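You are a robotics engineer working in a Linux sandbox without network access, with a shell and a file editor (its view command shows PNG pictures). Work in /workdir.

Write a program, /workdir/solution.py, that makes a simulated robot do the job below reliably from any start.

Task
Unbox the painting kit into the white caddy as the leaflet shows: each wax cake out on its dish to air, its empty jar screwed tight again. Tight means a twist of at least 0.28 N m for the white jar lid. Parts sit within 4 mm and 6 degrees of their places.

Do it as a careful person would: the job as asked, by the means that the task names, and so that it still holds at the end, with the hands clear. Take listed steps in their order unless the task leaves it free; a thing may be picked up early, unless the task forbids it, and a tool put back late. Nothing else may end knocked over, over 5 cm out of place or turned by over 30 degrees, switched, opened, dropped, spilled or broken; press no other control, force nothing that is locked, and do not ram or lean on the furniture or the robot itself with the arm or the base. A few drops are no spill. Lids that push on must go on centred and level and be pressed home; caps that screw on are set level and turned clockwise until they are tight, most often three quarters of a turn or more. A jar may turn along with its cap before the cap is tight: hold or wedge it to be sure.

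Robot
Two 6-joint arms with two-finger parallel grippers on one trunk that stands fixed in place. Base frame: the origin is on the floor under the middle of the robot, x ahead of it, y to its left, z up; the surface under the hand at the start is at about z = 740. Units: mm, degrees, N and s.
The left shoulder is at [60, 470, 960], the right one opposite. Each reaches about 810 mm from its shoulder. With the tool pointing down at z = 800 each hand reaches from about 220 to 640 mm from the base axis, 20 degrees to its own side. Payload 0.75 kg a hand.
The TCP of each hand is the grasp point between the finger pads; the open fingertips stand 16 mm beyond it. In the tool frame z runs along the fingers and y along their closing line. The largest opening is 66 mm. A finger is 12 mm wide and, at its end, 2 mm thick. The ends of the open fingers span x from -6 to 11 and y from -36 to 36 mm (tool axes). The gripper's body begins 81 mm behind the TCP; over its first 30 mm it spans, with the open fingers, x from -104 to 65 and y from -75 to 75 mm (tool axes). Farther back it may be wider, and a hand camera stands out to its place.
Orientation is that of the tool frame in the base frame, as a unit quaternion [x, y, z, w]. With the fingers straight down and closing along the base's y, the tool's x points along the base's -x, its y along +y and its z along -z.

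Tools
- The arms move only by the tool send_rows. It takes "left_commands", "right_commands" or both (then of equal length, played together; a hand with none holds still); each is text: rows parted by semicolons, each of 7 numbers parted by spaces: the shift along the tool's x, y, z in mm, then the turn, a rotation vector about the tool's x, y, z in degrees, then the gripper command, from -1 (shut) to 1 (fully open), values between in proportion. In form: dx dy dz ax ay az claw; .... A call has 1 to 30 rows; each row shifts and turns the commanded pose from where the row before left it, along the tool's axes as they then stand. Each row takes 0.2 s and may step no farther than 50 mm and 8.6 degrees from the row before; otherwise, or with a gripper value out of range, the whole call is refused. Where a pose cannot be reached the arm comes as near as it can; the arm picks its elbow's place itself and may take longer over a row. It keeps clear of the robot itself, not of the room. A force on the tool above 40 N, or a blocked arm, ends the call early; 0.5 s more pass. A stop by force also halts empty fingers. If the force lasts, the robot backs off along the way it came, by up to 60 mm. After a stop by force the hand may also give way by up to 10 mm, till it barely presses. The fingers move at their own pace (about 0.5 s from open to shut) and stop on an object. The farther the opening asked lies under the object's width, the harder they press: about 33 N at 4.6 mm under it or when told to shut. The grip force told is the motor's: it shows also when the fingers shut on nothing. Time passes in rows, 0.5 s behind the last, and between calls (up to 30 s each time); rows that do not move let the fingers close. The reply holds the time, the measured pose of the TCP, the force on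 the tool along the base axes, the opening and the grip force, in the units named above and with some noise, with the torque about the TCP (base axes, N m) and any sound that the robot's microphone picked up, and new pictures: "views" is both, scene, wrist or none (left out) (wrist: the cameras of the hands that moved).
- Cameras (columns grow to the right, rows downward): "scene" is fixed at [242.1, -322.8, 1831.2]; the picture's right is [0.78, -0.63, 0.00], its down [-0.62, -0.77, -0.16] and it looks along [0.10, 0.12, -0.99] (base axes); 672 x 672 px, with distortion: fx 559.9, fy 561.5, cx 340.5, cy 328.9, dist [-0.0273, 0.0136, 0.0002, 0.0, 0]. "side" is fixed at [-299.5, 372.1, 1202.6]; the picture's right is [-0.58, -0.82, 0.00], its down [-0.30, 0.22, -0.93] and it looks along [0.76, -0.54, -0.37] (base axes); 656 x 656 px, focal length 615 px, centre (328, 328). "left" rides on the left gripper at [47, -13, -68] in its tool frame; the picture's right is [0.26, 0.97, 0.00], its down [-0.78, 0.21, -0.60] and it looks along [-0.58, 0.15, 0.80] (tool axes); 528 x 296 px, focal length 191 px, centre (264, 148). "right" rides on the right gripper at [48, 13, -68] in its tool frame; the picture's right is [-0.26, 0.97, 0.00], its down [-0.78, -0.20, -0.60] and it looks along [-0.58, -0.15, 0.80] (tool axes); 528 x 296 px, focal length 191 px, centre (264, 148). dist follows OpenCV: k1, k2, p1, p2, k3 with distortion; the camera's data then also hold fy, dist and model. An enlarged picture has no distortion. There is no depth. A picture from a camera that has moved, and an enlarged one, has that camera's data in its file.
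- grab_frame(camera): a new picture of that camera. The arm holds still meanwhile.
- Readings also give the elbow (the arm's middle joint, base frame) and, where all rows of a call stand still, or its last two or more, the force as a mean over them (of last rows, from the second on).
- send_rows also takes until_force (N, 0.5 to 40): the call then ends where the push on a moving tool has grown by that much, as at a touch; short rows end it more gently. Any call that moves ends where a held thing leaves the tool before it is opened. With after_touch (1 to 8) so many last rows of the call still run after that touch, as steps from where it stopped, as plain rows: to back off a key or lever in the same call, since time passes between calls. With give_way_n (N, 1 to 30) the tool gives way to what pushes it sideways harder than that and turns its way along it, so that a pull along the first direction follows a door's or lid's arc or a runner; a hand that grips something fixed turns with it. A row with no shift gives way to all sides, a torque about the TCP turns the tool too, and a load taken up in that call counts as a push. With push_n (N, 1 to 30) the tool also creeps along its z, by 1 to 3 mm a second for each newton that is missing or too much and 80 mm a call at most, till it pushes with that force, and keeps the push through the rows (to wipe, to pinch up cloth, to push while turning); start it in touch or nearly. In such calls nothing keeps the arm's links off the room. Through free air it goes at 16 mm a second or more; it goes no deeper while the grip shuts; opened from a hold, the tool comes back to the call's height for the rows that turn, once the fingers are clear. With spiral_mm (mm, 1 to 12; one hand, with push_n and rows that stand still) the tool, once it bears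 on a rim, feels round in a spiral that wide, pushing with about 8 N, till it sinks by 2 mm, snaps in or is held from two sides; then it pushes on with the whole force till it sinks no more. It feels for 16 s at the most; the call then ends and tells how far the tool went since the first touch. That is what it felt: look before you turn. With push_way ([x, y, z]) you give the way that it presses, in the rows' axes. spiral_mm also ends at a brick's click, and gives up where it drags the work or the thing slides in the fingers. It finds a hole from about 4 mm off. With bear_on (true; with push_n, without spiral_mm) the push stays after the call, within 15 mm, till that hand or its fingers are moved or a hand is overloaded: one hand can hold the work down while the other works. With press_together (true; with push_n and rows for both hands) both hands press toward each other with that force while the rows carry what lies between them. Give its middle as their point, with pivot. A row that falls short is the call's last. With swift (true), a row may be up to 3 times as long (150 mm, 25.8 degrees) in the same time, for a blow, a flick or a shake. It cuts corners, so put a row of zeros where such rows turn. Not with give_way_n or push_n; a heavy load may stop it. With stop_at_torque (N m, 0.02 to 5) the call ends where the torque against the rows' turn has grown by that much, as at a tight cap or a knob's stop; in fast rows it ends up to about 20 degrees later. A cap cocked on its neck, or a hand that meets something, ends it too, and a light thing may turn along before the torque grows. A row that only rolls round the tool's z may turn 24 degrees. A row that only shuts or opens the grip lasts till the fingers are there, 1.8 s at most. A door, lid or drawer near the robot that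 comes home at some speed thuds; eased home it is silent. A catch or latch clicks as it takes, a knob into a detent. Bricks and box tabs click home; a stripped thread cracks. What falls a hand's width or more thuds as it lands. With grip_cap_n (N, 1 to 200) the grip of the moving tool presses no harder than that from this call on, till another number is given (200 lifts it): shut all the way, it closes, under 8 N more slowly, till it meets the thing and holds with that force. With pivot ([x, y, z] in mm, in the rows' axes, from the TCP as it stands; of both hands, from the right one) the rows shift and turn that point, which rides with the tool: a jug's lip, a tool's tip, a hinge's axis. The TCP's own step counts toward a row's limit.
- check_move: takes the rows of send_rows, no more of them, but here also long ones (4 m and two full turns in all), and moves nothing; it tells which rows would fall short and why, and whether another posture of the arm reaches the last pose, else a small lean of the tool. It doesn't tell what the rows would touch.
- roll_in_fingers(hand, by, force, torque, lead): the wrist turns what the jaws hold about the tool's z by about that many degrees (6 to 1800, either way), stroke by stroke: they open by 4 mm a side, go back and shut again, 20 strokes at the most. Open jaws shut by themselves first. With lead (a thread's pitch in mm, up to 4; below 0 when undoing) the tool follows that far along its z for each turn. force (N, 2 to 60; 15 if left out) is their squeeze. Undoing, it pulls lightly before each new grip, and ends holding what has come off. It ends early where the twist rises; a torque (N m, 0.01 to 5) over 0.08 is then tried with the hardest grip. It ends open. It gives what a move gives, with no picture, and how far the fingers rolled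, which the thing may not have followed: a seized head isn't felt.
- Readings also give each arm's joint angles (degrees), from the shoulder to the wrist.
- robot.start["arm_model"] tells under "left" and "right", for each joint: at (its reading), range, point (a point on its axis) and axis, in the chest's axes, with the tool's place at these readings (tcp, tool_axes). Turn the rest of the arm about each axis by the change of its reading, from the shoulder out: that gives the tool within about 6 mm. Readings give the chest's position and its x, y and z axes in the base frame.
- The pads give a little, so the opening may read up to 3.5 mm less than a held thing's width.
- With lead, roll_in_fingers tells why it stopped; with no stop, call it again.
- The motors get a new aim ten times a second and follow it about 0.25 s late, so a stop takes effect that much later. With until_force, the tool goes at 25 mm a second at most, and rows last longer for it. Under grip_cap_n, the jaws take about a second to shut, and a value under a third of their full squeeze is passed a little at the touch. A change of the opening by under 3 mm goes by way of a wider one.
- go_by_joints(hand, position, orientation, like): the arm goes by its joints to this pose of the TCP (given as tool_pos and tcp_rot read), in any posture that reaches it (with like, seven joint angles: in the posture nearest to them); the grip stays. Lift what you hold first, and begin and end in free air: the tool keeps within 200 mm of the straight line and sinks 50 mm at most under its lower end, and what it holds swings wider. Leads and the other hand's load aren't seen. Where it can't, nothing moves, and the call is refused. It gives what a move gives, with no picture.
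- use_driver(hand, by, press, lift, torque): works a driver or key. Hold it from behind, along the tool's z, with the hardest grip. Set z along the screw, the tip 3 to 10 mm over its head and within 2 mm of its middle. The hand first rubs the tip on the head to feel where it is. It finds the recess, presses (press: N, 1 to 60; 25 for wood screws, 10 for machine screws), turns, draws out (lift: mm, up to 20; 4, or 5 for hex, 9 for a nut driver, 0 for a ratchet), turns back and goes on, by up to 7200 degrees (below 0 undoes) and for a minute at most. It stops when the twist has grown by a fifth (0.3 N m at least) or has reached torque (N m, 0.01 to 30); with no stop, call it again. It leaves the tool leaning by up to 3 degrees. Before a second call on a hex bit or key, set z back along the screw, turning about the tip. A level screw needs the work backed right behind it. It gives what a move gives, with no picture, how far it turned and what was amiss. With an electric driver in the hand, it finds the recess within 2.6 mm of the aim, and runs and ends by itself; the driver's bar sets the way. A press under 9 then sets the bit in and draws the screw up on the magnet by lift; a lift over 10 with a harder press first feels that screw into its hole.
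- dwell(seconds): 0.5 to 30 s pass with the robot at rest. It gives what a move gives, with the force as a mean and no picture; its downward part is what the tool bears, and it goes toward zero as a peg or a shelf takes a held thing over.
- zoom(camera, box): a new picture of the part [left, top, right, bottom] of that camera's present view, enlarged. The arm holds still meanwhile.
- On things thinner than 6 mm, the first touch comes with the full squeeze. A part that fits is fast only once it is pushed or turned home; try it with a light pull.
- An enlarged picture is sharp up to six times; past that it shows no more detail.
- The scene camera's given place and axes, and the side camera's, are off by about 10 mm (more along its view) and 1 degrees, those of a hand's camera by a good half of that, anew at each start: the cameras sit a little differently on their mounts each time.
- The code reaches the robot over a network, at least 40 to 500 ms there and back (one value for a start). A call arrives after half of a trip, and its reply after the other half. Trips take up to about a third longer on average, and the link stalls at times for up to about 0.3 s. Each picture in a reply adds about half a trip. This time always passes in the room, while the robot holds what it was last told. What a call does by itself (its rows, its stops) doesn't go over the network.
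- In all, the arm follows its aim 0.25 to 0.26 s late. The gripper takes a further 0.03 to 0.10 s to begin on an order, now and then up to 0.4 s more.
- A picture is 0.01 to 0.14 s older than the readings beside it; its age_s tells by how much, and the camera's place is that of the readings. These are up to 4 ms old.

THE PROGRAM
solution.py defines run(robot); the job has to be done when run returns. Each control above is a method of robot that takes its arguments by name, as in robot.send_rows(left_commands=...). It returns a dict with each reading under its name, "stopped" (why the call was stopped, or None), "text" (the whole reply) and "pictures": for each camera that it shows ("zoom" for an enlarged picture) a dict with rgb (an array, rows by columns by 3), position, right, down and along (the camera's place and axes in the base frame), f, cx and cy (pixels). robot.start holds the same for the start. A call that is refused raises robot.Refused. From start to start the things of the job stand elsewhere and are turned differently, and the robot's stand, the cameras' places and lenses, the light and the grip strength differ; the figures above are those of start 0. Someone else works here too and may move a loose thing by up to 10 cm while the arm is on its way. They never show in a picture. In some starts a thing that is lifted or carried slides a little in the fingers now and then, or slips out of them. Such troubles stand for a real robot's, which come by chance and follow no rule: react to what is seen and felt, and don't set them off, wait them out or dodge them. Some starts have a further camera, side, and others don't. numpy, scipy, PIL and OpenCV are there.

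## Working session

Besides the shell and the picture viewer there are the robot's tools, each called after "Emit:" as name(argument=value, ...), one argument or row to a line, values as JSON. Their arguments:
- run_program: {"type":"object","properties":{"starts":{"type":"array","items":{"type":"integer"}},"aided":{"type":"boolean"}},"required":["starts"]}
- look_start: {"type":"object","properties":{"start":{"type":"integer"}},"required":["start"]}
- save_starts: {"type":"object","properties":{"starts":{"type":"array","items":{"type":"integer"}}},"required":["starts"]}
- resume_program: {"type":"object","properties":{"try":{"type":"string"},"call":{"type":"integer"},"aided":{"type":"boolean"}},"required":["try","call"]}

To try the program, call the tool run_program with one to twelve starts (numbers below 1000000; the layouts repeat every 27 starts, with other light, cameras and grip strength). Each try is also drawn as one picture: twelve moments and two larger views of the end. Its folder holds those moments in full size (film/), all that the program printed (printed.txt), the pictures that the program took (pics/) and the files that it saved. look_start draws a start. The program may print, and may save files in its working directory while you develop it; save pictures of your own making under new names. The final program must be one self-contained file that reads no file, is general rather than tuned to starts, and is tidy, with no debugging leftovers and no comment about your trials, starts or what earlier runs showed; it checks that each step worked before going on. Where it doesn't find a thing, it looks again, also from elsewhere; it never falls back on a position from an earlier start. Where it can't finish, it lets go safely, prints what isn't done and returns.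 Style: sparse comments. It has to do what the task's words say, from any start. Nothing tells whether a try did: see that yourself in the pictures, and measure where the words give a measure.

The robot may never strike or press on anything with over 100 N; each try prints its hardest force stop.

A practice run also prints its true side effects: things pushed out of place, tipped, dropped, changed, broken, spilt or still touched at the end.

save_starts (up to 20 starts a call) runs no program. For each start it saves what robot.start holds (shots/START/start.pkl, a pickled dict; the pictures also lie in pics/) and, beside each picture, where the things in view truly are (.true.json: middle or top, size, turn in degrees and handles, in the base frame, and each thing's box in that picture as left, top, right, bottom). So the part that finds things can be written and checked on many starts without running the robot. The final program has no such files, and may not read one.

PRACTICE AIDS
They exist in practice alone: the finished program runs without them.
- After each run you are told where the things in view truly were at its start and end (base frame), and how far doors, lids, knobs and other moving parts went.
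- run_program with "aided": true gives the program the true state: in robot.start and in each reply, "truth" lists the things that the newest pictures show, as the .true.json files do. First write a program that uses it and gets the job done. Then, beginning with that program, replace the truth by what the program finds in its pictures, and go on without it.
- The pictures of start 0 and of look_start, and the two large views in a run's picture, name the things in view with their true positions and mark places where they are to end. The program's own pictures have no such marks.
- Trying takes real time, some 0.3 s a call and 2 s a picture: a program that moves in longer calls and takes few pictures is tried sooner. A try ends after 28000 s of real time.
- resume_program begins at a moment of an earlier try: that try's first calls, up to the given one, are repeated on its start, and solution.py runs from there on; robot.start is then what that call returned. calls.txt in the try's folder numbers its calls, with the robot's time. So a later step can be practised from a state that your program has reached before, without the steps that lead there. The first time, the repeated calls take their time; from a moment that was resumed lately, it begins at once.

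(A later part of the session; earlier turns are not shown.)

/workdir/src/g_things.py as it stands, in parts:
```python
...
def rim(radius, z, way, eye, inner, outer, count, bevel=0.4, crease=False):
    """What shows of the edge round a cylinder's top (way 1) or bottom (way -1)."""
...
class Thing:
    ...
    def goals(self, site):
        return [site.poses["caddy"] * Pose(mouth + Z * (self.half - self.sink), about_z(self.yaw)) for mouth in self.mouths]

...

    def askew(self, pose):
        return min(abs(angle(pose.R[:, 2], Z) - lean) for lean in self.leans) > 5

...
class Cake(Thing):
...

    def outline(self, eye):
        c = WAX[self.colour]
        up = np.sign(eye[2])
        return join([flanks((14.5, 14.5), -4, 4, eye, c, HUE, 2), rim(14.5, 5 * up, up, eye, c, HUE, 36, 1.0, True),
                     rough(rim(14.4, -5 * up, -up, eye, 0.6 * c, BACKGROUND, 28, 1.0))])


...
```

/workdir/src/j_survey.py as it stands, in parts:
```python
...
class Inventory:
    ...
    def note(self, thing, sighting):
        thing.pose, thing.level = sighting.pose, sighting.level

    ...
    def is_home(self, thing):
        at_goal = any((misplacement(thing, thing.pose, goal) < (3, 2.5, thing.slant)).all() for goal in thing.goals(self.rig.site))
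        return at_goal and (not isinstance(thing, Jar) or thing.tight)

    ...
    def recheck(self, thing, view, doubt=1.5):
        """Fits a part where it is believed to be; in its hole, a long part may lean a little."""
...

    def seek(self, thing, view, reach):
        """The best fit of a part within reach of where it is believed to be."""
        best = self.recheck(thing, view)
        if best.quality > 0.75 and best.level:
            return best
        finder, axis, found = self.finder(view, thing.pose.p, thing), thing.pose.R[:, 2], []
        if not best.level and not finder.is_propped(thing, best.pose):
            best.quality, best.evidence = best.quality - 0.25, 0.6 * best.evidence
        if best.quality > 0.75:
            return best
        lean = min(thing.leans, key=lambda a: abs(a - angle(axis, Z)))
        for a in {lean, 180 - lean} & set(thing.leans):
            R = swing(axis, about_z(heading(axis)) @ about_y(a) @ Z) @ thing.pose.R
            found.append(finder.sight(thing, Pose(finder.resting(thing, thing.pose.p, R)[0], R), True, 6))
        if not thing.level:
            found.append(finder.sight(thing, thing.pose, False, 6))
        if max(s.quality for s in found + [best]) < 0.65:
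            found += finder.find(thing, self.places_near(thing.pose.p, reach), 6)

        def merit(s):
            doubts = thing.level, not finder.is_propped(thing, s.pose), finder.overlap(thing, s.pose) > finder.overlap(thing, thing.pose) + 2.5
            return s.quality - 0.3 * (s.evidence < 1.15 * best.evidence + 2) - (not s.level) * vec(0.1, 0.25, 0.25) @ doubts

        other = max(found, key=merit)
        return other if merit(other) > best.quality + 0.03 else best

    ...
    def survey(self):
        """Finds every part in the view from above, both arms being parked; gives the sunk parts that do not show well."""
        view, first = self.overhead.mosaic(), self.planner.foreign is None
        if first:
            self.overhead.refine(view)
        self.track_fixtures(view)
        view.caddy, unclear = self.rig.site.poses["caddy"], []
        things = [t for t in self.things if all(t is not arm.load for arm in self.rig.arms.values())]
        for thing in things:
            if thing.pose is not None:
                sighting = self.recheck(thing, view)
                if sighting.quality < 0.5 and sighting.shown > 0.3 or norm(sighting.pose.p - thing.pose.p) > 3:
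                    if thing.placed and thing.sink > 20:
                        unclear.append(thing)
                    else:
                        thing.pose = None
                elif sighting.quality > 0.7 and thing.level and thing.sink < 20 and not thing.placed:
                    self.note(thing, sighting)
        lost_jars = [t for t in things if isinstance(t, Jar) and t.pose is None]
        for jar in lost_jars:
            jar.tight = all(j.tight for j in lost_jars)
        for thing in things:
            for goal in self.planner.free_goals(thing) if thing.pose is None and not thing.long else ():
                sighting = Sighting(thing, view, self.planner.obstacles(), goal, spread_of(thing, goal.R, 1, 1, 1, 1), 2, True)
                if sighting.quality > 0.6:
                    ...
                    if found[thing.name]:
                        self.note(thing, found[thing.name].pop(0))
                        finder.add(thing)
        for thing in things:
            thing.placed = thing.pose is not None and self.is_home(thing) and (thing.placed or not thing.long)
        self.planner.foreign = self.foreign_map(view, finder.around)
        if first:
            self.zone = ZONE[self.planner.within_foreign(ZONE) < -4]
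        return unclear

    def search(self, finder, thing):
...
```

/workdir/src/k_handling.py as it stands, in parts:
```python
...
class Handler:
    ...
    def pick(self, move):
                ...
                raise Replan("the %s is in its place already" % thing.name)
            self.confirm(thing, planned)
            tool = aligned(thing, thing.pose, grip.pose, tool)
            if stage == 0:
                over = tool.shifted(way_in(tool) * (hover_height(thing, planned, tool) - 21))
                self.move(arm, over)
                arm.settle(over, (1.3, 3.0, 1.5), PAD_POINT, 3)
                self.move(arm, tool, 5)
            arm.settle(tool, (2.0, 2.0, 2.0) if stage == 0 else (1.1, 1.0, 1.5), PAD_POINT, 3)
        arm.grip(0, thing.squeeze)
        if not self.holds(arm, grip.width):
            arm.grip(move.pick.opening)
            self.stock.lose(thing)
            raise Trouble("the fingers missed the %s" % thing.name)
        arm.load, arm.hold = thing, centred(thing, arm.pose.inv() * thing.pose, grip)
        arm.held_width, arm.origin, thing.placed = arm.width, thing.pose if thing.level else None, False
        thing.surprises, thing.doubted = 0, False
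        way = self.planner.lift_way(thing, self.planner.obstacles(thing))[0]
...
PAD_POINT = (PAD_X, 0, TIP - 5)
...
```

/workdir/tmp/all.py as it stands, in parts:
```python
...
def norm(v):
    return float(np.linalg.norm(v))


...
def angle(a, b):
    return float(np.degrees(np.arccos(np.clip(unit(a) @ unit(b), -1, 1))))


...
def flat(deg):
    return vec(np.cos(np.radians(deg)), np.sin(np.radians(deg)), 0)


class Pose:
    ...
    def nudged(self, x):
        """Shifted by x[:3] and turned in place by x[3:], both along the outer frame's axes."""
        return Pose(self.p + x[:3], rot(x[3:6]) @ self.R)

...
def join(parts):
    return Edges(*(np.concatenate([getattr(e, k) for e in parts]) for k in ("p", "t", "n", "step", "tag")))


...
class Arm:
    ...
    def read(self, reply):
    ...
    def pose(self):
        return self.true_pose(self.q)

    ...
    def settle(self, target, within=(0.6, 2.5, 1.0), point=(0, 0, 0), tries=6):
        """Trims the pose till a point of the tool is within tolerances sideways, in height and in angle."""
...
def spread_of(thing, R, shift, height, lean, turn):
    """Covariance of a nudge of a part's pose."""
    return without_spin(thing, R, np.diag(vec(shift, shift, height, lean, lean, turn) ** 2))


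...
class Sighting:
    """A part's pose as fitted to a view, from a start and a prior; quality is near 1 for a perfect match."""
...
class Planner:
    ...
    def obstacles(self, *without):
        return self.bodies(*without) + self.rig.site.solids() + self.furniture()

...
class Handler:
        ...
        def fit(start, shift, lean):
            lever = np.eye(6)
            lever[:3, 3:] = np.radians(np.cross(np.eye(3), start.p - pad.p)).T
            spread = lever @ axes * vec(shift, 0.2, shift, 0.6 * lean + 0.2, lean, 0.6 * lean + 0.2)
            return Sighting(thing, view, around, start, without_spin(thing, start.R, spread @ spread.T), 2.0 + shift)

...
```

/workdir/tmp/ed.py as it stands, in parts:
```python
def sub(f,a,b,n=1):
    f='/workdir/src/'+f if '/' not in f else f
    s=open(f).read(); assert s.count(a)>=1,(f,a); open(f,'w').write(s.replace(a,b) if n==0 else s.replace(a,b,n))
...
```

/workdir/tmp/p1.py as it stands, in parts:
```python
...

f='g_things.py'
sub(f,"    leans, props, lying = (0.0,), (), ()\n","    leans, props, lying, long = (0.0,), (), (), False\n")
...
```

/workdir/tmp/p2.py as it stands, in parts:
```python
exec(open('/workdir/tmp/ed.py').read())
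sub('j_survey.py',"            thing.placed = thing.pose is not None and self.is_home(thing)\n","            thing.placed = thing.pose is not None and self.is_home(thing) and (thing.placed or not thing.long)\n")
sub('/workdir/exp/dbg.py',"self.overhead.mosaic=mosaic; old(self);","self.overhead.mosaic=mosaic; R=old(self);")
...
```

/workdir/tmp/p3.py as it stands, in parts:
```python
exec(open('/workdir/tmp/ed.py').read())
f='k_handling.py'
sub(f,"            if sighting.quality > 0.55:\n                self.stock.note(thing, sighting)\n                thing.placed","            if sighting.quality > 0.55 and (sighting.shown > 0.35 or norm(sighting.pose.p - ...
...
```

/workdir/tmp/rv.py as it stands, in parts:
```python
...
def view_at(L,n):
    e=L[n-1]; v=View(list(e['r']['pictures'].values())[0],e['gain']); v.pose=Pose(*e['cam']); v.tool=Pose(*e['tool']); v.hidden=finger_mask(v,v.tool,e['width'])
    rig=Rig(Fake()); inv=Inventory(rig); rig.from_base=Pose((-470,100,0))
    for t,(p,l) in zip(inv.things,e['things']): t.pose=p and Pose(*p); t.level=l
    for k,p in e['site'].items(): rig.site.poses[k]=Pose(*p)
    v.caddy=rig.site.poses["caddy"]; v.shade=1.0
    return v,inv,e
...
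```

```bash
cd /workdir; cat src/l_jars.py; cat exp/dbg.py exp/full.py; cat tmp/s.sh
```

```text
# ---------------------------------------------------------------- the jars' lids

TIGHT = 0.39
PITCH = 3.0
ON_GLASS = Pose((-PAD_X, 0, -TIP - 3.5))
AXIS_POINT = ON_GLASS.inv().p
MOUTH_POINT = AXIS_POINT + 12 * Z
FEELING = [r * flat(a) for r, step in ((0.0, 180), (1.2, 50), (2.2, 30), (3.2, 24)) for a in range(0, 360, step)]


class Defeat(Exception):
    """The job cannot be finished."""


class Screwing:
    """One hand holds a jar by its lid, while the other takes the glass from below and turns it."""

    def __init__(self, hands, move):
        self.hands, self.move, self.stock, self.rig = hands, move, hands.stock, hands.rig
        self.jar, self.holder = move.thing, move.arm
        self.turner = next(arm for arm in self.rig.arms.values() if arm is not self.holder)

    def run(self):
        self.hands.make_known(self.turner)
        self.hands.pick(self.move)
        self.holder.grip(0, 200)
        self.holder.held_width = self.holder.width
        try:
            cake = self.cake_inside(self.meet())
            if cake:
                self.empty(cake)
            self.tighten()
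        finally:
            self.withdraw()
        self.jar.tight = cake is None or cake.pose is not None
        if cake:
            self.hands.set_down(self.holder)
        else:
            self.hands.place(self.move)

    def fits(self, arm, q):
        if q is None or (q < Q_LOW + 8).any() or (q > Q_HIGH - 8).any() or abs(q[4]) < 18:
            return False
        return self.stock.planner.wrist_room(self.rig.from_base * chain(arm.side, q)[0]) > WRIST_ROOM

    def postures(self):
        """Poses and joint angles at which the hands face each other, their fingers in line and the jar's mouth raised."""
        options = []
        for x, y, z, turn, spin in itertools.product((-137, -60), (0, 70), (1070, 1110), (-25, 0, 25), range(0, 360, 15)):
            middle = self.rig.site.poses["caddy"]((x, self.rig.from_base.p[1] + y * self.holder.side, z))
            pose = Pose(middle, about_z(90 * self.holder.side + turn) @ about_y(62) @ about_z(spin))
            lid = pose * self.holder.hold.inv()
            for flip in (0, 180):
                glass = aligned(self.jar, pose, ON_GLASS, lid * Pose(R=about_z(flip)))
                stops = (self.holder, lid), (self.turner, glass), (self.turner, glass * Pose(-Z * 80))
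                qs = [arm.joints_for(tool, exact=False) for arm, tool in stops]
                if all(self.fits(arm, q) for (arm, _), q in zip(stops, qs)):
                    options.append((wrist_strain(qs[0]) + wrist_strain(qs[1]), len(options), lid, glass, qs[:2]))
        if not options:
            raise Trouble("the hands cannot meet at the jar")
        return min(options)[2:]

    def glass(self, back=0.0, like=None):
        """The turning hand's pose on the glass, or so far behind it."""
        return aligned(self.jar, self.holder.pose * self.holder.hold, Pose(-Z * back) * ON_GLASS, like or self.turner.pose)

    def meet(self):
        """Brings the hands together, and gives a view of the jar from below."""
        hands, holder, turner = self.hands, self.holder, self.turner
        lid, glass, (q_lid, q_glass) = self.postures()
        hands.travel(holder, holder.joints_for(lid, q_lid))
        hands.check_hold(holder, 0.4)
        turner.opening = 56
        hands.travel(turner, turner.joints_for(self.glass(80, glass), q_glass))
        hands.move(turner, self.glass(30, glass))
        return turner.picture()

    def cake_inside(self, view):
        """The missing cake that shows through the glass, if any."""
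        uv = view.project((self.holder.pose * self.holder.hold)(np.mgrid[-9:10:3, -9:10:3, -8:-7].reshape(3, -1).T))
        shares = {view.tint(t, uv).mean(): t for t in self.stock.things if isinstance(t, Cake) and t.pose is None}
        return shares[max(shares)] if shares and max(shares) > 0.35 else None

    def take_glass(self):
        turner = self.turner
        if turner.opening > 0:
            if norm(self.glass().p - turner.pose.p) > 12:
                turner.settle(self.glass(22), (1.5, 2.0, 2.0), AXIS_POINT, 3)
                self.hands.move(turner, self.glass(), 5)
            turner.settle(self.glass(), (1.1, 1.2, 1.5), AXIS_POINT, 4)
        turner.grip(0, 200)
        if not 34.5 < turner.width < 40.5 or not self.hands.still_holds(self.holder):
            raise Trouble("the second hand missed the jar")

    def twist(self):
        """The torque between the hands, as the mean of what both arms read."""
        return (self.holder.torque - self.turner.torque) @ self.turner.told.R[:, 2] / 2

    def roll(self, by, step, pitch=0.0, start=None):
        """Turns the hand about the jar's axis."""
        turner, path, start = self.turner, [self.turner.q], start or self.turner.pose
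        for turn in np.linspace(0, by, int(abs(by) / step) + 2)[1:]:
            path.append(turner.joints_for(along_thread(start, turn, pitch), path[-1]))
        turner.follow(path[1:], False)

    def screw_on(self, start):
        """Turns the glass on in short steps, till it binds or the wrist is at its end."""
        for turn in range(0, int(self.room(1)), 6):
            if self.twist() > 0.22:
                return
            self.roll(6, 7, PITCH, along_thread(start, turn, PITCH))

    def room(self, way):
        """How many degrees the turning hand can still roll this way."""
        return 162 + way * self.turner.side * self.turner.q[5]

    def regrip(self, way):
        """Lets go of the glass, rolls back behind it as far as the wrist goes, and takes hold again."""
        turner = self.turner
        turner.grip(56)
        self.hands.move(turner, turner.pose * Pose(-Z * 28))
        self.hands.check_hold(self.holder, 0.4)
        self.roll(-way * self.room(-way), 7.5, start=self.glass(28))
        self.take_glass()

    def strain(self):
        """Twists in small steps; tells whether the twist reached its mark before the glass had turned much."""
        turner, first, readings = self.turner, self.turner.q[5], [0.0]
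        while abs(turner.q[5] - first) < 14 and len(readings) < 30:
            step = 0.0 if readings[-1] > TIGHT else float(np.clip(8 * (TIGHT - readings[-1]), 0.7, 2.0))
            self.rig.send(turner.rows([turner.aim - np.eye(6)[5] * turner.side * step]))
            readings.append(self.twist())
            if min(readings[-2:]) > TIGHT - 0.04 and np.mean(readings[-2:]) > TIGHT:
                return turner.width > 34.5
        return False

    def tighten(self):
        for _ in range(9):
            if self.room(1) < 30:
                self.regrip(1)
            else:
                self.take_glass()
            if self.strain():
                return
            self.screw_on(self.turner.pose)
            self.turner.grip(48)
        raise Trouble("the lid does not get tight")

    def gap(self):
        """How far the glass has been drawn from the lid."""
        return -((self.holder.pose * self.holder.hold).inv() * self.turner.pose)(AXIS_POINT)[2]

    def comes_off(self):
        """Pulls lightly at the glass; if the thread holds, the hand goes back."""
        turner, before, pose = self.turner, self.gap(), self.turner.pose
        turner.move(pose * Pose(-Z * 12), 3, free=False)
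        if self.gap() > before + 3:
            return True
        turner.move(pose, 3, free=False)
        return False

    def unscrew(self):
        """Takes the glass off the lid; gives the turning hand's pose, seen from the other, at which the thread begins."""
        turner = self.turner
        self.roll(self.room(1), 7.5)
        self.take_glass()
        for _ in range(5):
            gap = self.gap()
            self.roll(-20, 2.0)
            self.roll(-self.room(-1), 7, PITCH)
            if turner.width < 34.5:
                break
            seat = self.holder.pose.inv() * turner.pose * Pose(Z * (self.gap() - gap - 0.8))
            if self.comes_off():
                return seat
            self.regrip(-1)
        raise Trouble("the jar does not open")

    def pouring(self, spot, turn, spin, obstacles):
        """The cost and the joint angles of tipping the glass over a spot, as low as the hand allows."""
        turner, path, heights = self.turner, [self.turner.q], []
        shape = np.vstack([hand_shape(turner.side, 38)[0][::4], ON_GLASS.inv()(cylinder(20, -15, 13).skin(10))])
        way = about_z(heading(spot - self.rig.from_base(shoulder(turner.side))) + turn)
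        for pitch in np.linspace(80, 145, 12):
            R = way @ about_y(pitch) @ about_z(spin)
            tool = Pose(spot - R @ MOUTH_POINT, R)
            points = tool(shape)
            height = spot[2] + 9 - points[:, 2].min()
            while obstacles.distance(points + Z * height).min() < 8:
                height += 5
            q = turner.joints_for(tool.shifted(Z * height), path[-1] * (1, 1, 1, 1, 1, bool(heights)), False)
            if not self.fits(turner, q):
                return NEVER, None
            path.append(q)
            heights.append(height)
        if min(turner.true_pose(q).R[2, 2] for q in np.linspace(*path[:2], 9)) < 0.12:
            return NEVER, None
        return np.mean(heights[4:]) / 6 + np.mean([wrist_strain(q) for q in path]), path[1:]

    def way_to_pour(self):
        planner, cake = self.stock.planner, self.stock.things[0]
        obstacles = planner.obstacles(self.jar)
        spots = planner.free_spots(cake, obstacles, 0, True, 22)
        ways = [self.pouring(s.p - Z * cake.half, turn, spin, obstacles.near(s.p, 300))
                for s in spots for turn in (-50, -25, 25, 50) for spin in (0, 90, -90)]
        cost, path = min(ways, key=lambda w: w[0], default=(NEVER, None))
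        if cost == NEVER:
            raise Trouble("there is no room to empty the jar")
        return path

    def pour(self, path):
        self.hands.travel(self.turner, path[0])
        self.turner.follow([q for a, b in zip(path, path[1:]) for q in np.linspace(a, b, 3)[1:]] + path[-1:] * 5, False)

    def empty(self, cake):
        """Opens the jar, tips the cake out at a free spot, and sets the glass back on its lid."""
        hands, holder, turner = self.hands, self.holder, self.turner
        path = self.way_to_pour()
        seat = self.unscrew()
        q_lid, q_glass, axis, self.jar.pose = holder.q, turner.q, turner.pose.R[:, 2], None
        with hands.regardless():
            hands.move(turner, turner.pose.shifted(-35 * axis), 6)
            hands.move(holder, holder.pose.shifted(60 * axis))
            hands.travel(holder, parked(holder))
            for _ in range(2):
                if cake.pose is None:
                    self.pour(path)
                    hands.rise(turner, 70)
                    hands.travel(turner, parked(turner))
                    self.stock.survey()
        for lean in (0, 0), (0, 0), (0, 3), (0, -3), (3, 0), (-3, 0), (0, 0):
            with hands.regardless():
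                return self.close(seat * Pose(MOUTH_POINT).nudged(vec(0, 0, 0, *lean, 0)) * Pose(-MOUTH_POINT), q_lid, q_glass)
        self.abandon()

    def engage(self, seat):
        """Guides the glass into its lid, feeling round on the rim with a light push; tells whether it reached the thread."""
        holder, turner, offsets = self.holder, self.turner, iter(FEELING)
        at_rest, offset, felt, inside = [holder.force], np.zeros(3), False, 0
        for _ in range(70):
            miss, axis = turner.miss(holder.pose * seat * Pose(offset), MOUTH_POINT), turner.pose.R[:, 2]
            left = miss[:3] @ axis
            at_rest += [holder.force] * int(left > 8)
            push, off = (holder.force - np.mean(at_rest, 0)) @ axis, miss[:3] - left * axis
            inside = (inside + 1) * (left < 3.5)
            if left < 0.7 or inside > 4:
                return True
            advance = min(left + 0.5, 2.0) if inside or left > 8 else float(np.clip(0.45 * (2.2 - push), -0.8, 1.0))
            turner.creep(MOUTH_POINT, np.r_[(0.3 if inside else 0.8) * off + advance * axis, 0.4 * miss[3:]], (0.45, 0.45, 0.6))
            felt = felt or (left < 8 and push > 1.5)
            if felt and not inside:
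                offset = next(offsets, None)
                if offset is None:
                    break
        return False

    def close(self, seat, q_lid, q_glass):
        """Sets the glass on its lid, and turns it till the thread holds."""
        hands, holder, turner = self.hands, self.holder, self.turner
        if norm(holder.q - q_lid) > 10:
            hands.travel(holder, q_lid)
        if norm(turner.q[:5] - q_glass[:5]) > 15:
            hands.travel(turner, turner.joints_for(holder.pose * seat * Pose(-Z * 70), q_glass))
        hands.move(turner, holder.pose * seat * Pose(-Z * 18), 6)
        if not self.engage(seat):
            raise Trouble("the glass does not go into its lid")
        left = (turner.pose.inv() * holder.pose * seat).p[2]
        self.screw_on(turner.pose * Pose(Z * (left + 2.5)))
        if self.room(1) > 30 or self.comes_off():
            self.roll(-self.room(-1) - 8, 7, PITCH)
            raise Trouble("the lid's thread did not catch squarely")

    def abandon(self):
        """Lays the glass down, and leaves the other hand to do the same with the lid."""
        hands, holder, turner = self.hands, self.holder, self.turner
        holder.hold = holder.hold * Pose(Z * 19)
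        hands.move(turner, turner.pose * Pose(-Z * 35), 6)
        hands.travel(holder, parked(holder))
        self.pour(self.way_to_pour())
        turner.grip(56)
        raise Defeat("the jar cannot be closed again")

    def withdraw(self):
        turner = self.turner
        if norm(turner.q - parked(turner)) > 10:
            turner.grip(56)
            self.hands.move(turner, turner.pose * Pose(-Z * 75))
            self.hands.travel(turner, parked(turner))


def along_thread(tool, turn, pitch):
    return tool * ON_GLASS.inv() * Pose(Z * pitch * turn / 360, about_z(turn)) * ON_GLASS


def wrist_strain(q):
    return norm(q[3:] / (60, 70, 110)) ** 2

import pickle, time, traceback
np.set_printoptions(suppress=True,linewidth=200,precision=2)
LOG=[]; KEEP={}; OUT=open('out.txt','w'); T0=time.time(); G={}
def say(*a): print(*a,file=OUT,flush=True)
_call=Rig.call
def call(self,control,**k):
    r=_call(self,control,**k)
    LOG.append(dict(c=control,k=k,r=dict(r),aim={n:a.aim.copy() for n,a in self.arms.items()},q={n:a.q.copy() for n,a in self.arms.items()},pose={n:(a.pose.p,a.pose.R) for n,a in self.arms.items()}))
    if control=='zoom' and k['camera']=='scene': LOG[-1]['r'].pop('pictures')
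    if 'time' in r: self.time=r['time']
    if r.get('truth'): self.truth=r['truth']
    if control in ('send_rows','go_by_joints','roll_in_fingers') and extra(r): say('   !',len(LOG),control,extra(r))
    return r
Rig.call=call; Rig.time=0; Rig.truth=None
KNOWN=('stops so far','hardest press','time','left_','right_','chest','left joints','right joints','taken')
def extra(r): return [t for t in r['text'].split('\n') if t.strip() and not t.startswith(KNOWN)]
def st(a,tag):
    say(tag,'t',a.rig.time,'p',a.pose.p,'lead',a.aim-a.q,'F',a.force,a.torque,'w',a.width)
def save():
    pickle.dump(LOG,open('log.pkl','wb')); pickle.dump(KEEP,open('keep.pkl','wb')); say('real',time.time()-T0)
def hook(cls,name):
    def deco(f):
        old=getattr(cls,name)
        setattr(cls,name,lambda self,*a,**k: f(old,self,*a,**k))
    return deco
def true_of(rig,thing,pose):
    if not rig.truth or 'C' not in G: return None
    key={'jar':'wax jar','lilac tray':'tray','wax cake':'cake'}.get(thing.noun,thing.noun)
    c=[t for t in rig.truth if key in t['name'] and 'lid' not in t['name'] and (not thing.colour or thing.colour in t['name'])]
    if not c: return None
    t=min(c,key=lambda t:norm(np.array(t['centre'])-G['C']-pose.p))
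    return np.array(t['centre'])-G['C']+pose.R[:,2]*1.5*(thing.noun=='jar'),t['tilt'],t['yaw']
def vs(rig,thing,pose):
    t=true_of(rig,thing,pose); s=f"{pose.p} tilt {angle(pose.R[:,2],Z):.1f}"
    return s if t is None else s+f" err {pose.p-t[0]} true tilt {t[1]} yaw {t[2]}"
def pp(p): return p and (p.p,p.R)
@hook(Arm,'look')
def _(old,self,*a,**k):
    b=self.pose; v=old(self,*a,**k); LOG[-1].update(cam=pp(v.pose),tool=pp(v.tool),width=self.width,fixed=v.fixed,gain=self.gain,arm=self.name)
    if 'job' in G: LOG[-1].update(things=[(pp(t.pose),t.level) for t in G['job'].stock.things],site={n:pp(p) for n,p in self.rig.site.poses.items()},hold=pp(self.hold),load=self.load and G['job'].stock.things.index(self.load))
    say('  look',len(LOG),self.name,'' if v.fixed else 'NOT FIXED',self.pose.minus(b),'F',self.force); return v
@hook(Arm,'settle')
def _(old,self,target,*a,**k):
    n=len(LOG); m=target.minus(self.pose); e=old(self,target,*a,**k); say('  settle',m[:3],'->',target.minus(self.pose),round(e,1),'in',len(LOG)-n,'F',self.force); return e
@hook(Arm,'grip')
def _(old,self,*a,**k):
    r=old(self,*a,**k); say('  grip',len(LOG),a,self.width,'F',self.force); return r
@hook(Inventory,'survey')
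def _(old,self):
    m=self.overhead.mosaic
    def mosaic(*a,**k):
        v=m(*a,**k); G['v']=v; return v
    self.overhead.mosaic=mosaic; R=old(self); del self.overhead.mosaic; v=G['v']
    n=len([k for k in KEEP if k.startswith('survey')])
    KEEP[f'survey{n}']=dict(img=cv2.imencode('.jpg',np.clip(v.img,0,255).astype(np.uint8),[1,97])[1],hidden=np.packbits(v.hidden>0),f=v.f,c=v.c,pose=pp(v.pose),things=[(pp(t.pose),t.level) for t in self.things],foreign=self.planner.foreign,truth=self.rig.truth,call=len(LOG))
    if 'C' not in G:
        c=self.overhead.base_frame().inv().p; G['C']=np.round((c-[20,-5,0])/50)*50*[1,1,0]+[20,-5,0]
    say('SURVEY',len(LOG),'t',self.rig.time,'C',G['C'],[(n,p.p) for n,p in self.rig.site.poses.items() if p is not FIXTURES[n][0]])
    for t in self.things: say('    ',t.name,t.pose and vs(self.rig,t,t.pose),'placed'*t.placed,'UNCLEAR'*(t in R))
    return R
@hook(Inventory,'seek')
def _(old,self,thing,view,reach):
    s=old(self,thing,view,reach); LOG[-1].setdefault('sights',[]).append((self.things.index(thing),pp(s.pose)))
    say('  seek',thing.name,f'q {s.quality:.2f} shown {s.shown:.2f} tint {s.tint:.2f}',vs(self.rig,thing,s.pose),'' if s.level else 'LEANS'); return s
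@hook(Handler,'verify')
def _(old,self,thing,view=None):
    n=len(LOG)
    try: old(self,thing,view)
    finally:
        if len(LOG)>n: say('VERIFIED',n,len(LOG),thing.name,thing.placed)
@hook(Handler,'check_hold')
def _(old,self,arm,*a):
    h=arm.hold; v=old(self,arm,*a); s=self.last_hold; LOG[-1].setdefault('sights',[]).append((self.stock.things.index(arm.load),pp(s.pose)))
    say('  hold',f'q {s.quality:.2f} shown {s.shown:.2f}','d',arm.hold.minus(h),'w',arm.width,vs(self.rig,arm.load,arm.pose*arm.hold)); return v
def ttilt(T): return f"{angle(T.R[:,2],-Z)*np.sign(T.R[2,0]):.0f}"
@hook(Handler,'transfer')
def _(old,self,m):
    say('TRANSFER',len(LOG),'t',self.rig.time,'real',int(time.time()-T0),m.thing.name,m.arm.name,ttilt(m.pick.tool),ttilt(m.drop.tool),m.thing.pose.p,'->',m.goal.p,'final'*m.final,f'{m.pick.cost:.0f}+{m.drop.cost:.0f}','q',m.pick.q.round(),m.drop.q.round())
    old(self,m); say('  =>','placed' if m.thing.placed else 'down',misplacement(m.thing,m.thing.pose,m.goal))
@hook(Arm,'ease_in')
def _(old,self,target,point,*a):
    n=len(LOG); r=old(self,target,point,*a)
    say('  ease',r,a,' '.join('(%.1f %.1f %.1f F%.0f)'%(*(Pose(*e['pose'][self.name])(point)-target(point)),e['r'].get(self.name+'_ft_force',[0,0,0])[2]) for e in LOG[n-1:]))
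    return r
@hook(Handler,'report')
def _(old,self,t): say('TROUBLE',len(LOG),type(t).__name__,t)
@hook(Job,'__init__')
def _(old,self,robot): old(self,robot); G['job']=self
def guarded(f):
    def run(robot):
        try: f(robot)
        except BaseException: say('CRASH',traceback.format_exc()[-600:]); print('CRASH')
        finally: save()
    return run
@hook(Screwing,'strain')
def _(old,self):
    n=len(LOG); r=old(self); k=self.turner.name; h=self.holder.name; z=self.turner.told.R[:,2]
    say('  strain',r,'w',self.turner.width,[(round(e['q'][k][5].item(),1),round(-(np.array(e['r'][k+'_ft_torque'])@z).item(),2),round((np.array(e['r'][h+'_ft_torque'])@z).item(),2)) for e in LOG[n-1:] if k+'_ft_torque' in e['r'] and h+'_ft_torque' in e['r']]); return r
@hook(Screwing,'roll')
def _(old,self,*a,**k):
    r=old(self,*a,**k)
    if a[0]==6: G.setdefault('tw',[]).append(int(100*self.twist())); return
    say('  roll',len(LOG),np.round(a[:2],1),'q5',self.turner.q[5].round(1),'tw',round(self.twist(),2),'w',self.turner.width,'rel',((self.holder.pose*self.holder.hold).inv()*self.turner.pose)(AXIS_POINT),'F',self.turner.force); return r
@hook(Screwing,'screw_on')
def _(old,self,start):
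    old(self,start); say('  screw',len(LOG),'q5',self.turner.q[5].round(1),'rel',((self.holder.pose*self.holder.hold).inv()*self.turner.pose)(AXIS_POINT),*G.pop('tw',[]))
@hook(Screwing,'gap')
def _(old,self):
    r=old(self); say('  gap',len(LOG),round(r,1),self.turner.force,self.holder.force); return r
@hook(Screwing,'cake_inside')
def _(old,self,view):
    self.view=view; r=old(self,view); uv=self.view.project((self.holder.pose*self.holder.hold)(np.mgrid[-9:10:3,-9:10:3,-8:-7].reshape(3,-1).T))
    say('  inside',r and r.name,[round(float(self.view.tint(t,uv).mean()),2) for t in self.stock.things[:2]],self.view.sample(uv).mean(0),'q',self.holder.q.round(),self.turner.q.round()); return r

@hook(Screwing,'engage')
def _(old,self,seat):
    n=len(LOG); R=old(self,seat); k=self.turner.name; h=self.holder.name
    say('  engage',R,' '.join('(%.1f %.1f %.1f)'%tuple(((Pose(*e['pose'][h])*seat).inv()*Pose(*e['pose'][k]))(AXIS_POINT+Z*12)-AXIS_POINT-Z*12) for e in LOG[n-1:]))
    return R
@hook(Arm,'feel_in')
def _(old,self,way):
    t=self.rig.time; b=self.pose; old(self,way); say('  FELT',round(self.rig.time-t),self.pose.minus(b),self.force)
@hook(Handler,'nudge')
def _(old,self,cake):
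    say('NUDGE',len(LOG),'t',self.rig.time,'real',int(time.time()-T0),cake.name,cake.pose.p); old(self,cake); say('  nudged',len(LOG),cake.pose and vs(self.rig,cake,cake.pose))
_run=run
@guarded
def run(robot):
    _run(robot)
    job=G['job']; say('END',job.rig.time,len(LOG),[t.name for t in job.stock.things if not t.placed])
#!/bin/bash
# s.sh RUNPREFIX: short digest of each try
for d in /workdir/runs/$1*; do echo "== $(basename $d) $(tail -1 $d/printed.txt | cut -c1-100)"; grep -h "^TROUBLE\|^   !\|CRASH\|Error\|^END\|FELT\|VERIFIED\|engage False\|ease False\|=> down\|NOT FIXED" $d/out.txt | grep -v "\[.hardest press" | grep -v "NOT FIXED" | grep -v "\['stops so far: [0-9]*'\]\|went since" | sed 's/; the commanded pose.*//; s/NOT FIXED.*/NOT FIXED/' | cut -c1-${2:-110}; done
```

```bash
cd /workdir; cat > tmp/e59.py <<'EOF'
exec(open('/workdir/tmp/ed.py').read())
sub('g_things.py','''    def askew(self, pose):
''','''    def on_rim(self, goal):
        """Poses in which it may have missed its hollow, their spread, and how much better such a pose must fit."""
        return [], None, 1.0

    def askew(self, pose):
''')
sub('g_things.py','''    def outline(self, eye):
        lid = join(''','''    def on_rim(self, goal):
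        poses = [goal.nudged(np.r_[0, 0, 2 + lean / 7, lean * flat(a)]) for lean in (14, 28, 42) for a in range(0, 360, 45)]
        return poses, (3, 1.5, 6, 3), 1.45

    def outline(self, eye):
        lid = join(''')
sub('g_things.py','''    def outline(self, eye):
        parts = []
        for out, along''','''    def on_rim(self, goal):
        poses = [goal.nudged(np.r_[2.5 * (flat(a) + Z), -lean * flat(a + 90)]) for a, lean in ((90, 3.3), (270, 3.3), (0, 6), (180, 6))]
        return poses, (1.5, 0.3, 0.4, 1.5), 1.1

    def outline(self, eye):
        parts = []
        for out, along''')
sub('j_survey.py','''    def seek(self, thing, view, reach):
        """The best fit of a part within reach of where it is believed to be."""
        best = self.recheck(thing, view)
''','''    def seek(self, thing, view, reach):
        """The best fit of a part within reach of where it is believed to be; at a hollow, it may sit on the rim."""
        best = self.best_fit(thing, view, reach)
        goal = min(thing.goals(self.rig.site), key=lambda g: norm(g.p - best.pose.p))
        starts, spread, margin = thing.on_rim(goal)
        if starts and norm(goal.p - best.pose.p) < 18:
            around = self.planner.obstacles(thing)
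            cocked = max((Sighting(thing, view, around, s, spread_of(thing, s.R, *spread), 2 * spread[0]) for s in starts),
                         key=lambda s: s.evidence)
            if cocked.quality > 0.5 and cocked.evidence > margin * max(best.evidence, 5):
                return cocked
        return best

    def best_fit(self, thing, view, reach):
        best = self.recheck(thing, view)
''')
sub('j_survey.py','''gives the sunk parts that do not show well."""''','''gives the placed parts that do not show well."""''')
sub('j_survey.py','''                    if thing.placed and thing.sink > 20:
                        unclear.append(thing)
                    else:
                        thing.pose = None
''','''                    unclear += [thing] * thing.placed
                    if not thing.placed or thing.sink < 20:
                        thing.pose = None
''')
sub('j_survey.py','''        return unclear
''','''        return [thing for thing in unclear if thing.placed]
''')
EOF
python3 tmp/e59.py; cat tmp/rv.py | head -50; cat tmp/t7.py
```

```text
# replay helpers: log(d), view_at(L,n) -> (view, inv)
exec(open('/workdir/tmp/lib.py').read())
class Fake:
    def __init__(s): s.start=pickle.load(open('/workdir/shots/0/start.pkl','rb'))
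def log(d): return pickle.load(open(glob.glob('/workdir/runs/'+d+'*')[0]+'/log.pkl','rb'))
def view_at(L,n):
    e=L[n-1]; v=View(list(e['r']['pictures'].values())[0],e['gain']); v.pose=Pose(*e['cam']); v.tool=Pose(*e['tool']); v.hidden=finger_mask(v,v.tool,e['width'])
    rig=Rig(Fake()); inv=Inventory(rig); rig.from_base=Pose((-470,100,0))
    for t,(p,l) in zip(inv.things,e['things']): t.pose=p and Pose(*p); t.level=l
    for k,p in e['site'].items(): rig.site.poses[k]=Pose(*p)
    v.caddy=rig.site.poses["caddy"]; v.shade=1.0
    return v,inv,e
def overlay(L,n,k=2,site=False):
    v,inv,e=view_at(L,n); im=draw(v,np.zeros((0,3)),k=k)
    for i,p in e.get('sights',[]):
        p=Pose(*p); th=inv.things[i]; draw(v,th.outline(p.inv()(v.pose.p)).moved(p),k=k,im=im)
    if site: ed=inv.rig.site.edges(v); draw(v,ed,k=k,im=im,ok=np.zeros(len(ed),bool))
    cv2.putText(im,str(n),(5,20),0,0.7,(255,255,0),2)
    return im
if __name__=='__main__' and len(sys.argv)>2 and sys.argv[0].endswith('rv.py'):
    ims=[]
    for a in sys.argv[1:]:
        if 'start' in a: L=log(a)
        else: ims.append(overlay(L,int(a.rstrip('s')),1.5 if len(sys.argv)<7 else 1,a.endswith('s')))
    mont(ims,2 if len(ims)<5 else 3,'/workdir/tmp/m.png')
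__name__='x'; exec(open('/workdir/tmp/t2.py').read()); import time
class Fake:
    def __init__(s,d): s.start=pickle.load(open('shots/0/start.pkl','rb'))
def offline(d):
    rig=Rig(Fake(d)); s=int(d.split('start')[1]); rig.from_base=Pose(-caddy_of(s)); inv=Inventory(rig); v=mosaic_of(d)
    inv.overhead.mosaic=lambda: v; inv.overhead.refine=lambda v:None
    return rig,inv,v
def err(th,T):
    c=[t for t in T if t.name==th.name]
    if th.pose is None: return 'MISSING'
    if not c: return 'none'
    pose=th.pose; t=min(c,key=lambda t:norm(t.pose.p-pose.p)); tilt=angle(pose.R[:,2],Z)
    return f"d{np.round(pose.p-t.pose.p,1)} tilt {tilt:.0f}/{t.t['tilt']}" if norm(pose.p-t.pose.p)>2 or abs(tilt-t.t['tilt'])>3 else ''
if sys.argv[1]=='survey':
  for d in sys.argv[2:]:
    rig,inv,v=offline(d); T=survey_truth(d); t0=time.time(); inv.survey()
    print(d[-7:],f'{time.time()-t0:.0f}s',*[f'{t.name}: {err(t,T)};' for t in inv.things if err(t,T)],[(n,p.p) for n,p in rig.site.poses.items() if p is not FIXTURES[n][0]])
    pickle.dump(([(t.pose and (t.pose.p,t.pose.R),t.level) for t in inv.things],inv.planner.foreign),open(d+'/inv.pkl','wb'))
    im=u8(cv2.resize(v.img,None,fx=.25,fy=.25,interpolation=cv2.INTER_AREA)); g=np.argwhere((inv.planner.foreign>0)&(inv.planner.foreign<6))*4-FIELD
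    for u in (v.project(np.c_[g,np.full(len(g),740)])/4).astype(int): cv2.circle(im,tuple(u.tolist()),1,(255,0,0),-1)
    show(im,'f'+d[-2:])
def loaded(d):
    rig,inv,v=offline(d); P,F=pickle.load(open(d+'/inv.pkl','rb')); inv.planner.foreign=F
    for t,(p,l) in zip(inv.things,P): t.pose=p and Pose(*p); t.level=l
    return rig,inv
def tilt(T): return f"{angle(T.R[:,2],-Z)*np.sign(T.R[2,0]):.0f}"
if sys.argv[1]=='plan':
  for d in sys.argv[2:]:
    rig,inv=loaded(d); P=inv.planner; t0=time.time(); out=[]
    for th in inv.things:
        for k in range(4):
            if th.pose is None or th.placed: break
            m=P.next_transfer(th)
            if m is None: out.append(th.name+' NONE'); break
            out.append(f"{m.thing.name[0]}{m.thing.noun.split()[-1]}:{m.arm.name[0].upper()}{tilt(m.pick.tool)}/{tilt(m.drop.tool)}{'' if m.final else '>'} {m.pick.cost:.0f}+{m.drop.cost:.0f}")
            m.thing.pose=m.goal; m.thing.placed=m.final; m.thing.level=True
    print(d[-7:],caddy_of(int(d[-2:]))[:2],f'{time.time()-t0:.0f}s',' | '.join(out))
```

```bash
cd /workdir; cat > tmp/e60.py <<'EOF'
exec(open('/workdir/tmp/ed.py').read())
sub('j_survey.py','''                    unclear += [thing] * thing.placed
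                    if not thing.placed or thing.sink < 20:
                        thing.pose = None
                elif sighting.quality > 0.7 and thing.level and thing.sink < 20 and not thing.placed:
''','''                    if not thing.placed or thing.sink < 20:
                        thing.pose = None
                elif thing.placed:
                    sure.append(thing)
                elif sighting.quality > 0.7 and thing.level and thing.sink < 20:
''')
sub('j_survey.py','view.caddy, unclear =','view.caddy, sure =')
sub('j_survey.py','return [thing for thing in unclear if thing.placed]','return [thing for thing in things if thing.placed and thing not in sure]')
sub('j_survey.py','gives the placed parts that do not show well','gives the placed parts that call for a closer look')
sub('k_handling.py','''            arm.settle(tool, (2.0, 2.0, 2.0) if stage == 0 else (1.1, 1.0, 1.5), PAD_POINT, 3)
''','''            if arm.settle(tool, (2.0, 2.0, 2.0) if stage == 0 else (1.1, 1.0, 1.5), PAD_POINT, 3) > 2 and stage:
                arm.settle(tool, (1.6, 1.5, 2.2), PAD_POINT, 3)
''')
EOF
python3 tmp/e60.py; cat > tmp/t61.py <<'EOF'
exec(open('/workdir/tmp/rv.py').read().split("if __name__")[0])
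import time
B=pickle.load(open('tmp/homes.pkl','rb')); t0=time.time(); N={}
for d,n,C,e in B:
    i=e['sights'][0][0]
    if i<2: continue
    v,inv,e=view_at([e],1); th=inv.things[i]; th.tight=True
    key={'jar':'wax jar','lilac tray':'tray','wax cake':'cake'}.get(th.noun,th.noun)
    c=[t for t in e['r']['truth'] if key in t['name'] and 'lid' not in t['name'] and (not th.colour or th.colour in t['name'])]
    if not c: continue
    t=min(c,key=lambda t:norm(np.array(t['centre'])-C-th.pose.p))
    s=inv.seek(th,v,40); inv.note(th,s); home=inv.is_home(th); N[th.noun]=N.get(th.noun,0)+1
    if not home or t['tilt']>1: print(d,n,th.name,'true tilt',t['tilt'],'z',t['centre'][2],'home',home,'q%.2f'%s.quality,'lean %.1f'%angle(s.pose.R[:,2],Z),s.level,(s.pose.p-np.array(t['centre'])+C).round(1))
print(N,time.time()-t0)
EOF
python3 tmp/t61.py
```

```text
027_start33 115 jar true tilt 17 z 776.0 home False q0.93 lean 16.1 False [0.1 0.9 0.5]
028_start53 173 jar true tilt 6 z 773.0 home True q0.87 lean 0.1 True [-1.5  1.6 -0.5]
029_start56 298 jar true tilt 6 z 773.0 home True q0.97 lean 0.1 True [-1.3  1.  -0.6]
033_start85 240 lilac tray true tilt 3 z 771.0 home False q0.91 lean 3.2 False [-0.5  0.1 -0.4]
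034_start124 284 lilac tray true tilt 3 z 771.0 home False q0.91 lean 3.3 False [ 2.3 -1.5 -0.5]
034_start124 288 lilac tray true tilt 3 z 771.0 home True q0.89 lean 0.1 True [ 2.4 -1.5 -2.9]
034_start124 502 jar true tilt 44 z 779.0 home False q0.81 lean 43.6 False [-1.7  0.5  0. ]
034_start124 506 jar true tilt 44 z 779.0 home False q0.81 lean 43.3 False [-1.7  0.5  0.7]
034_start124 537 jar true tilt 25 z 777.0 home False q0.90 lean 23.9 False [0.6 0.5 1.7]
{'jar': 100, 'lilac tray': 103} 46.667712450027466
```

```bash
cd /workdir; ls -d runs/01[1-4]_start* | tr '\n' ' '; (timeout 560 python3 tmp/t7.py survey $(ls -d runs/01[1-4]_start* | head -14) > tmp/sa.txt 2>&1 &) ; timeout 560 python3 tmp/t7.py survey $(ls -d runs/01[1-4]_start* | tail -n +15) > tmp/sb.txt 2>&1; sleep 10; cat tmp/sa.txt tmp/sb.txt | cut -c1-260
```

```text
runs/011_start27 runs/011_start28 runs/012_start29 runs/012_start30 runs/012_start31 runs/012_start32 runs/012_start34 runs/012_start35 runs/012_start36 runs/012_start37 runs/012_start39 runs/012_start42 runs/012_start43 runs/012_start45 runs/013_start27 runs/013_start33 runs/014_start27 Traceback (most recent call last):
  File "/workdir/tmp/t7.py", line 16, in <module>
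    rig,inv,v=offline(d); T=survey_truth(d); t0=time.time(); inv.survey()
              ~~~~~~~^^^
  File "/workdir/tmp/t7.py", line 5, in offline
    rig=Rig(Fake(d)); s=int(d.split('start')[1]); rig.from_base=Pose(-caddy_of(s)); inv=Inventory(rig); v=mosaic_of(d)
                                                                                                          ~~~~~~~~~^^^
  File "<string>", line 20, in mosaic_of
KeyError: 'pose'
```

```bash
cd /workdir; for d in 028_start53 029_start56; do echo == $d; grep -n "jar" runs/$d/out.txt | grep -v "hold" | cut -c1-170 | tail -32; done; cat tmp/sa.txt | cut -c1-260
```

```text
== 028_start53
4:     jar [-134.94   87.78  764.49] tilt 0.1 err [ 0.05 -0.22 -0.01] true tilt 0 yaw 66.0 
5:     jar [-91.99 267.23 768.49] tilt 0.1 err [ 0.01 -0.77 -0.01] true tilt 0 yaw 78.0 
60:     jar [-134.95   87.75  764.48] tilt 0.2 err [ 0.05 -0.25 -0.02] true tilt 0 yaw 66.0 
61:     jar [-92.01 267.19 768.45] tilt 0.2 err [-0.01  0.18 -0.05] true tilt 0 yaw 78.0 
69:TRANSFER 74 t 136.2 real 229 jar right 12 12 [-134.95   87.75  764.48] -> [ -61.  -105.   772.5] final 0+0 q [ 55.  42.  80.   9.  50. 133.] [33. 38. 87.  6. 67. 31.]
71:  seek jar q 0.92 shown 1.00 tint 1.00 [-134.85   88.01  764.25] tilt 0.1 err [ 0.15  0.01 -0.25] true tilt 0 yaw 66.0 
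75:  seek jar q 0.92 shown 0.95 tint 1.00 [-135.02   87.95  764.11] tilt 0.1 err [-0.02 -0.05 -0.39] true tilt 0 yaw 66.0 
94:  seek jar q 0.86 shown 1.00 tint 1.00 [ -61.66 -105.45  772.4 ] tilt 0.1 err [ 0.34  0.55 -0.1 ] true tilt 0 yaw 150.0 
96:TRANSFER 120 t 219.4 real 369 jar left 12 12 [-92.01 267.19 768.45] -> [-61.  105.  772.5] final 0+0 q [ 39.  31. 103.  15.  43.  97.] [ 52.  50.  64.   5.  55. 146.]
98:  seek jar q 0.97 shown 1.00 tint 1.00 [-91.32 267.54 768.36] tilt 0.2 err [ 0.67  0.54 -0.14] true tilt 0 yaw 78.0 
102:  seek jar q 0.89 shown 0.90 tint 1.00 [-91.19 267.84 768.3 ] tilt 0.3 err [ 0.81  0.83 -0.2 ] true tilt 0 yaw 78.0 
121:  seek jar q 0.87 shown 1.00 tint 1.00 [-62.47 106.65 772.47] tilt 0.1 err [-1.47  1.65 -2.03] true tilt 6 yaw 105.0 
126:     jar [ -61.71 -105.87  772.36] tilt 0.2 err [ 0.29  0.13 -0.14] true tilt 0 yaw 150.0 placed
127:     jar [-62.07 106.16 772.44] tilt 0.2 err [-1.07  1.16 -2.06] true tilt 6 yaw 105.0 placed
143:     jar [ -61.75 -105.88  772.32] tilt 0.3 err [ 0.24  0.11 -0.18] true tilt 0 yaw 150.0 placed
144:     jar [-62.03 106.14 772.43] tilt 0.2 err [-1.03  1.14 -2.07] true tilt 6 yaw 105.0 placed
209:     jar [ -61.72 -105.89  772.28] tilt 0.5 err [ 0.27  0.1  -0.22] true tilt 0 yaw 150.0 placed
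210:     jar [-61.2  104.98 772.37] tilt 0.2 err [-0.2  -0.03 -0.13] true tilt 0 yaw 103.0 placed
257:     jar [ -61.76 -105.93  772.24] tilt 0.6 err [ 0.23  0.06 -0.26] true tilt 0 yaw 150.0 placed
258:     jar [-61.24 104.91 772.35] tilt 0.3 err [-0.24 -0.09 -0.15] true tilt 0 yaw 103.0 placed
308:     jar [ -61.72 -105.86  772.21] tilt 0.8 err [ 0.26  0.13 -0.29] true tilt 0 yaw 150.0 placed
309:     jar [-60.47 105.66 772.38] tilt 0.4 err [-0.48 -0.35 -0.12] true tilt 0 yaw 104.0 placed
338:     jar [ -61.71 -105.92  772.17] tilt 0.9 err [ 0.27  0.06 -0.33] true tilt 0 yaw 150.0 placed
339:     jar [-60.46 105.66 772.37] tilt 0.5 err [-0.46 -0.35 -0.13] true tilt 0 yaw 104.0 placed
== 029_start56
338:     jar [-100.2   234.91  746.29] tilt 0.5 err [-39.21 129.9  -28.21] true tilt 6 yaw -175.0 
347:  seek jar q 0.96 shown 0.93 tint 1.00 [-100.16  234.98  745.93] tilt 0.4 err [-39.16 129.97 -28.57] true tilt 6 yaw -175.0 LEANS
348:TROUBLE 405 Trouble there is no way to take the jar to its place
353:     jar [-61.68 106.13 772.39] tilt 0.7 err [-0.67  1.11 -2.11] true tilt 6 yaw -175.0 placed
354:     jar [-100.16  234.98  745.93] tilt 0.4 err [-39.16 129.97 -28.57] true tilt 6 yaw -175.0 
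363:  seek jar q 0.96 shown 0.93 tint 1.00 [-100.09  234.75  745.99] tilt 0.3 err [-39.09 129.75 -28.51] true tilt 6 yaw -175.0 LEANS
364:TROUBLE 418 Trouble there is no way to take the jar to its place
369:     jar [-61.67 106.12 772.38] tilt 0.8 err [-0.66  1.1  -2.12] true tilt 6 yaw -175.0 placed
370:     jar [-100.09  234.75  745.99] tilt 0.3 err [-39.09 129.75 -28.51] true tilt 6 yaw -175.0 
379:  seek jar q 0.96 shown 0.93 tint 1.00 [-100.17  234.88  746.37] tilt 0.5 err [-39.17 129.87 -28.13] true tilt 6 yaw -175.0 LEANS
380:TROUBLE 432 Trouble there is no way to take the jar to its place
385:     jar [-61.64 106.09 772.37] tilt 0.8 err [-0.63  1.07 -2.13] true tilt 6 yaw -175.0 placed
386:     jar [-100.17  234.88  746.37] tilt 0.5 err [-39.17 129.87 -28.13] true tilt 6 yaw -175.0 
395:  seek jar q 0.97 shown 0.94 tint 1.00 [-100.21  234.98  746.3 ] tilt 0.3 err [-39.21 129.97 -28.2 ] true tilt 6 yaw -175.0 LEANS
396:TROUBLE 445 Trouble there is no way to take the jar to its place
401:     jar [-61.64 106.08 772.36] tilt 0.9 err [-0.63  1.06 -2.14] true tilt 6 yaw -175.0 placed
402:     jar [-100.21  234.98  746.3 ] tilt 0.3 err [-39.21 129.97 -28.2 ] true tilt 6 yaw -175.0 
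411:  seek jar q 0.96 shown 0.91 tint 1.00 [-100.16  234.92  746.1 ] tilt 0.2 err [-39.17 129.92 -28.4 ] true tilt 6 yaw -175.0 LEANS
412:TROUBLE 458 Trouble there is no way to take the jar to its place
417:     jar [-61.64 106.06 772.35] tilt 1.0 err [-0.62  1.04 -2.15] true tilt 6 yaw -175.0 placed
418:     jar [-100.16  234.92  746.1 ] tilt 0.2 err [-39.17 129.92 -28.4 ] true tilt 6 yaw -175.0 
429:     jar [-61.61 106.05 772.34] tilt 1.1 err [-0.6   1.03 -2.16] true tilt 6 yaw -175.0 placed
430:     jar [-100.16  234.92  746.1 ] tilt 0.2 err [-39.17 129.92 -28.4 ] true tilt 6 yaw -175.0 
495:     jar [-61.63 104.5  772.31] tilt 1.0 err [-0.61 -0.52 -0.19] true tilt 0 yaw -177.0 placed
496:     jar [-100.16  234.92  746.1 ] tilt 0.2 err [-39.17 129.92 -26.4 ] true tilt 0 yaw -177.0 
543:     jar [-61.63 104.44 772.28] tilt 0.9 err [-0.62 -0.59 -0.22] true tilt 0 yaw -177.0 placed
544:     jar [-100.16  234.92  746.1 ] tilt 0.2 err [-39.17 129.92 -26.4 ] true tilt 0 yaw -177.0 
591:     jar [-61.67 104.42 772.25] tilt 0.9 err [ 0.33 -0.6  -0.25] true tilt 0 yaw -177.0 placed
592:     jar [-100.16  234.92  746.1 ] tilt 0.2 err [-38.17 129.92 -26.4 ] true tilt 0 yaw -177.0 
621:     jar [-61.68 104.42 772.22] tilt 0.9 err [-0.67 -0.61 -0.28] true tilt 0 yaw -177.0 placed
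622:     jar [-100.16  234.92  746.1 ] tilt 0.2 err [-39.17 129.92 -26.4 ] true tilt 0 yaw -177.0 
630:END 1865.2 738 ['jar']
```

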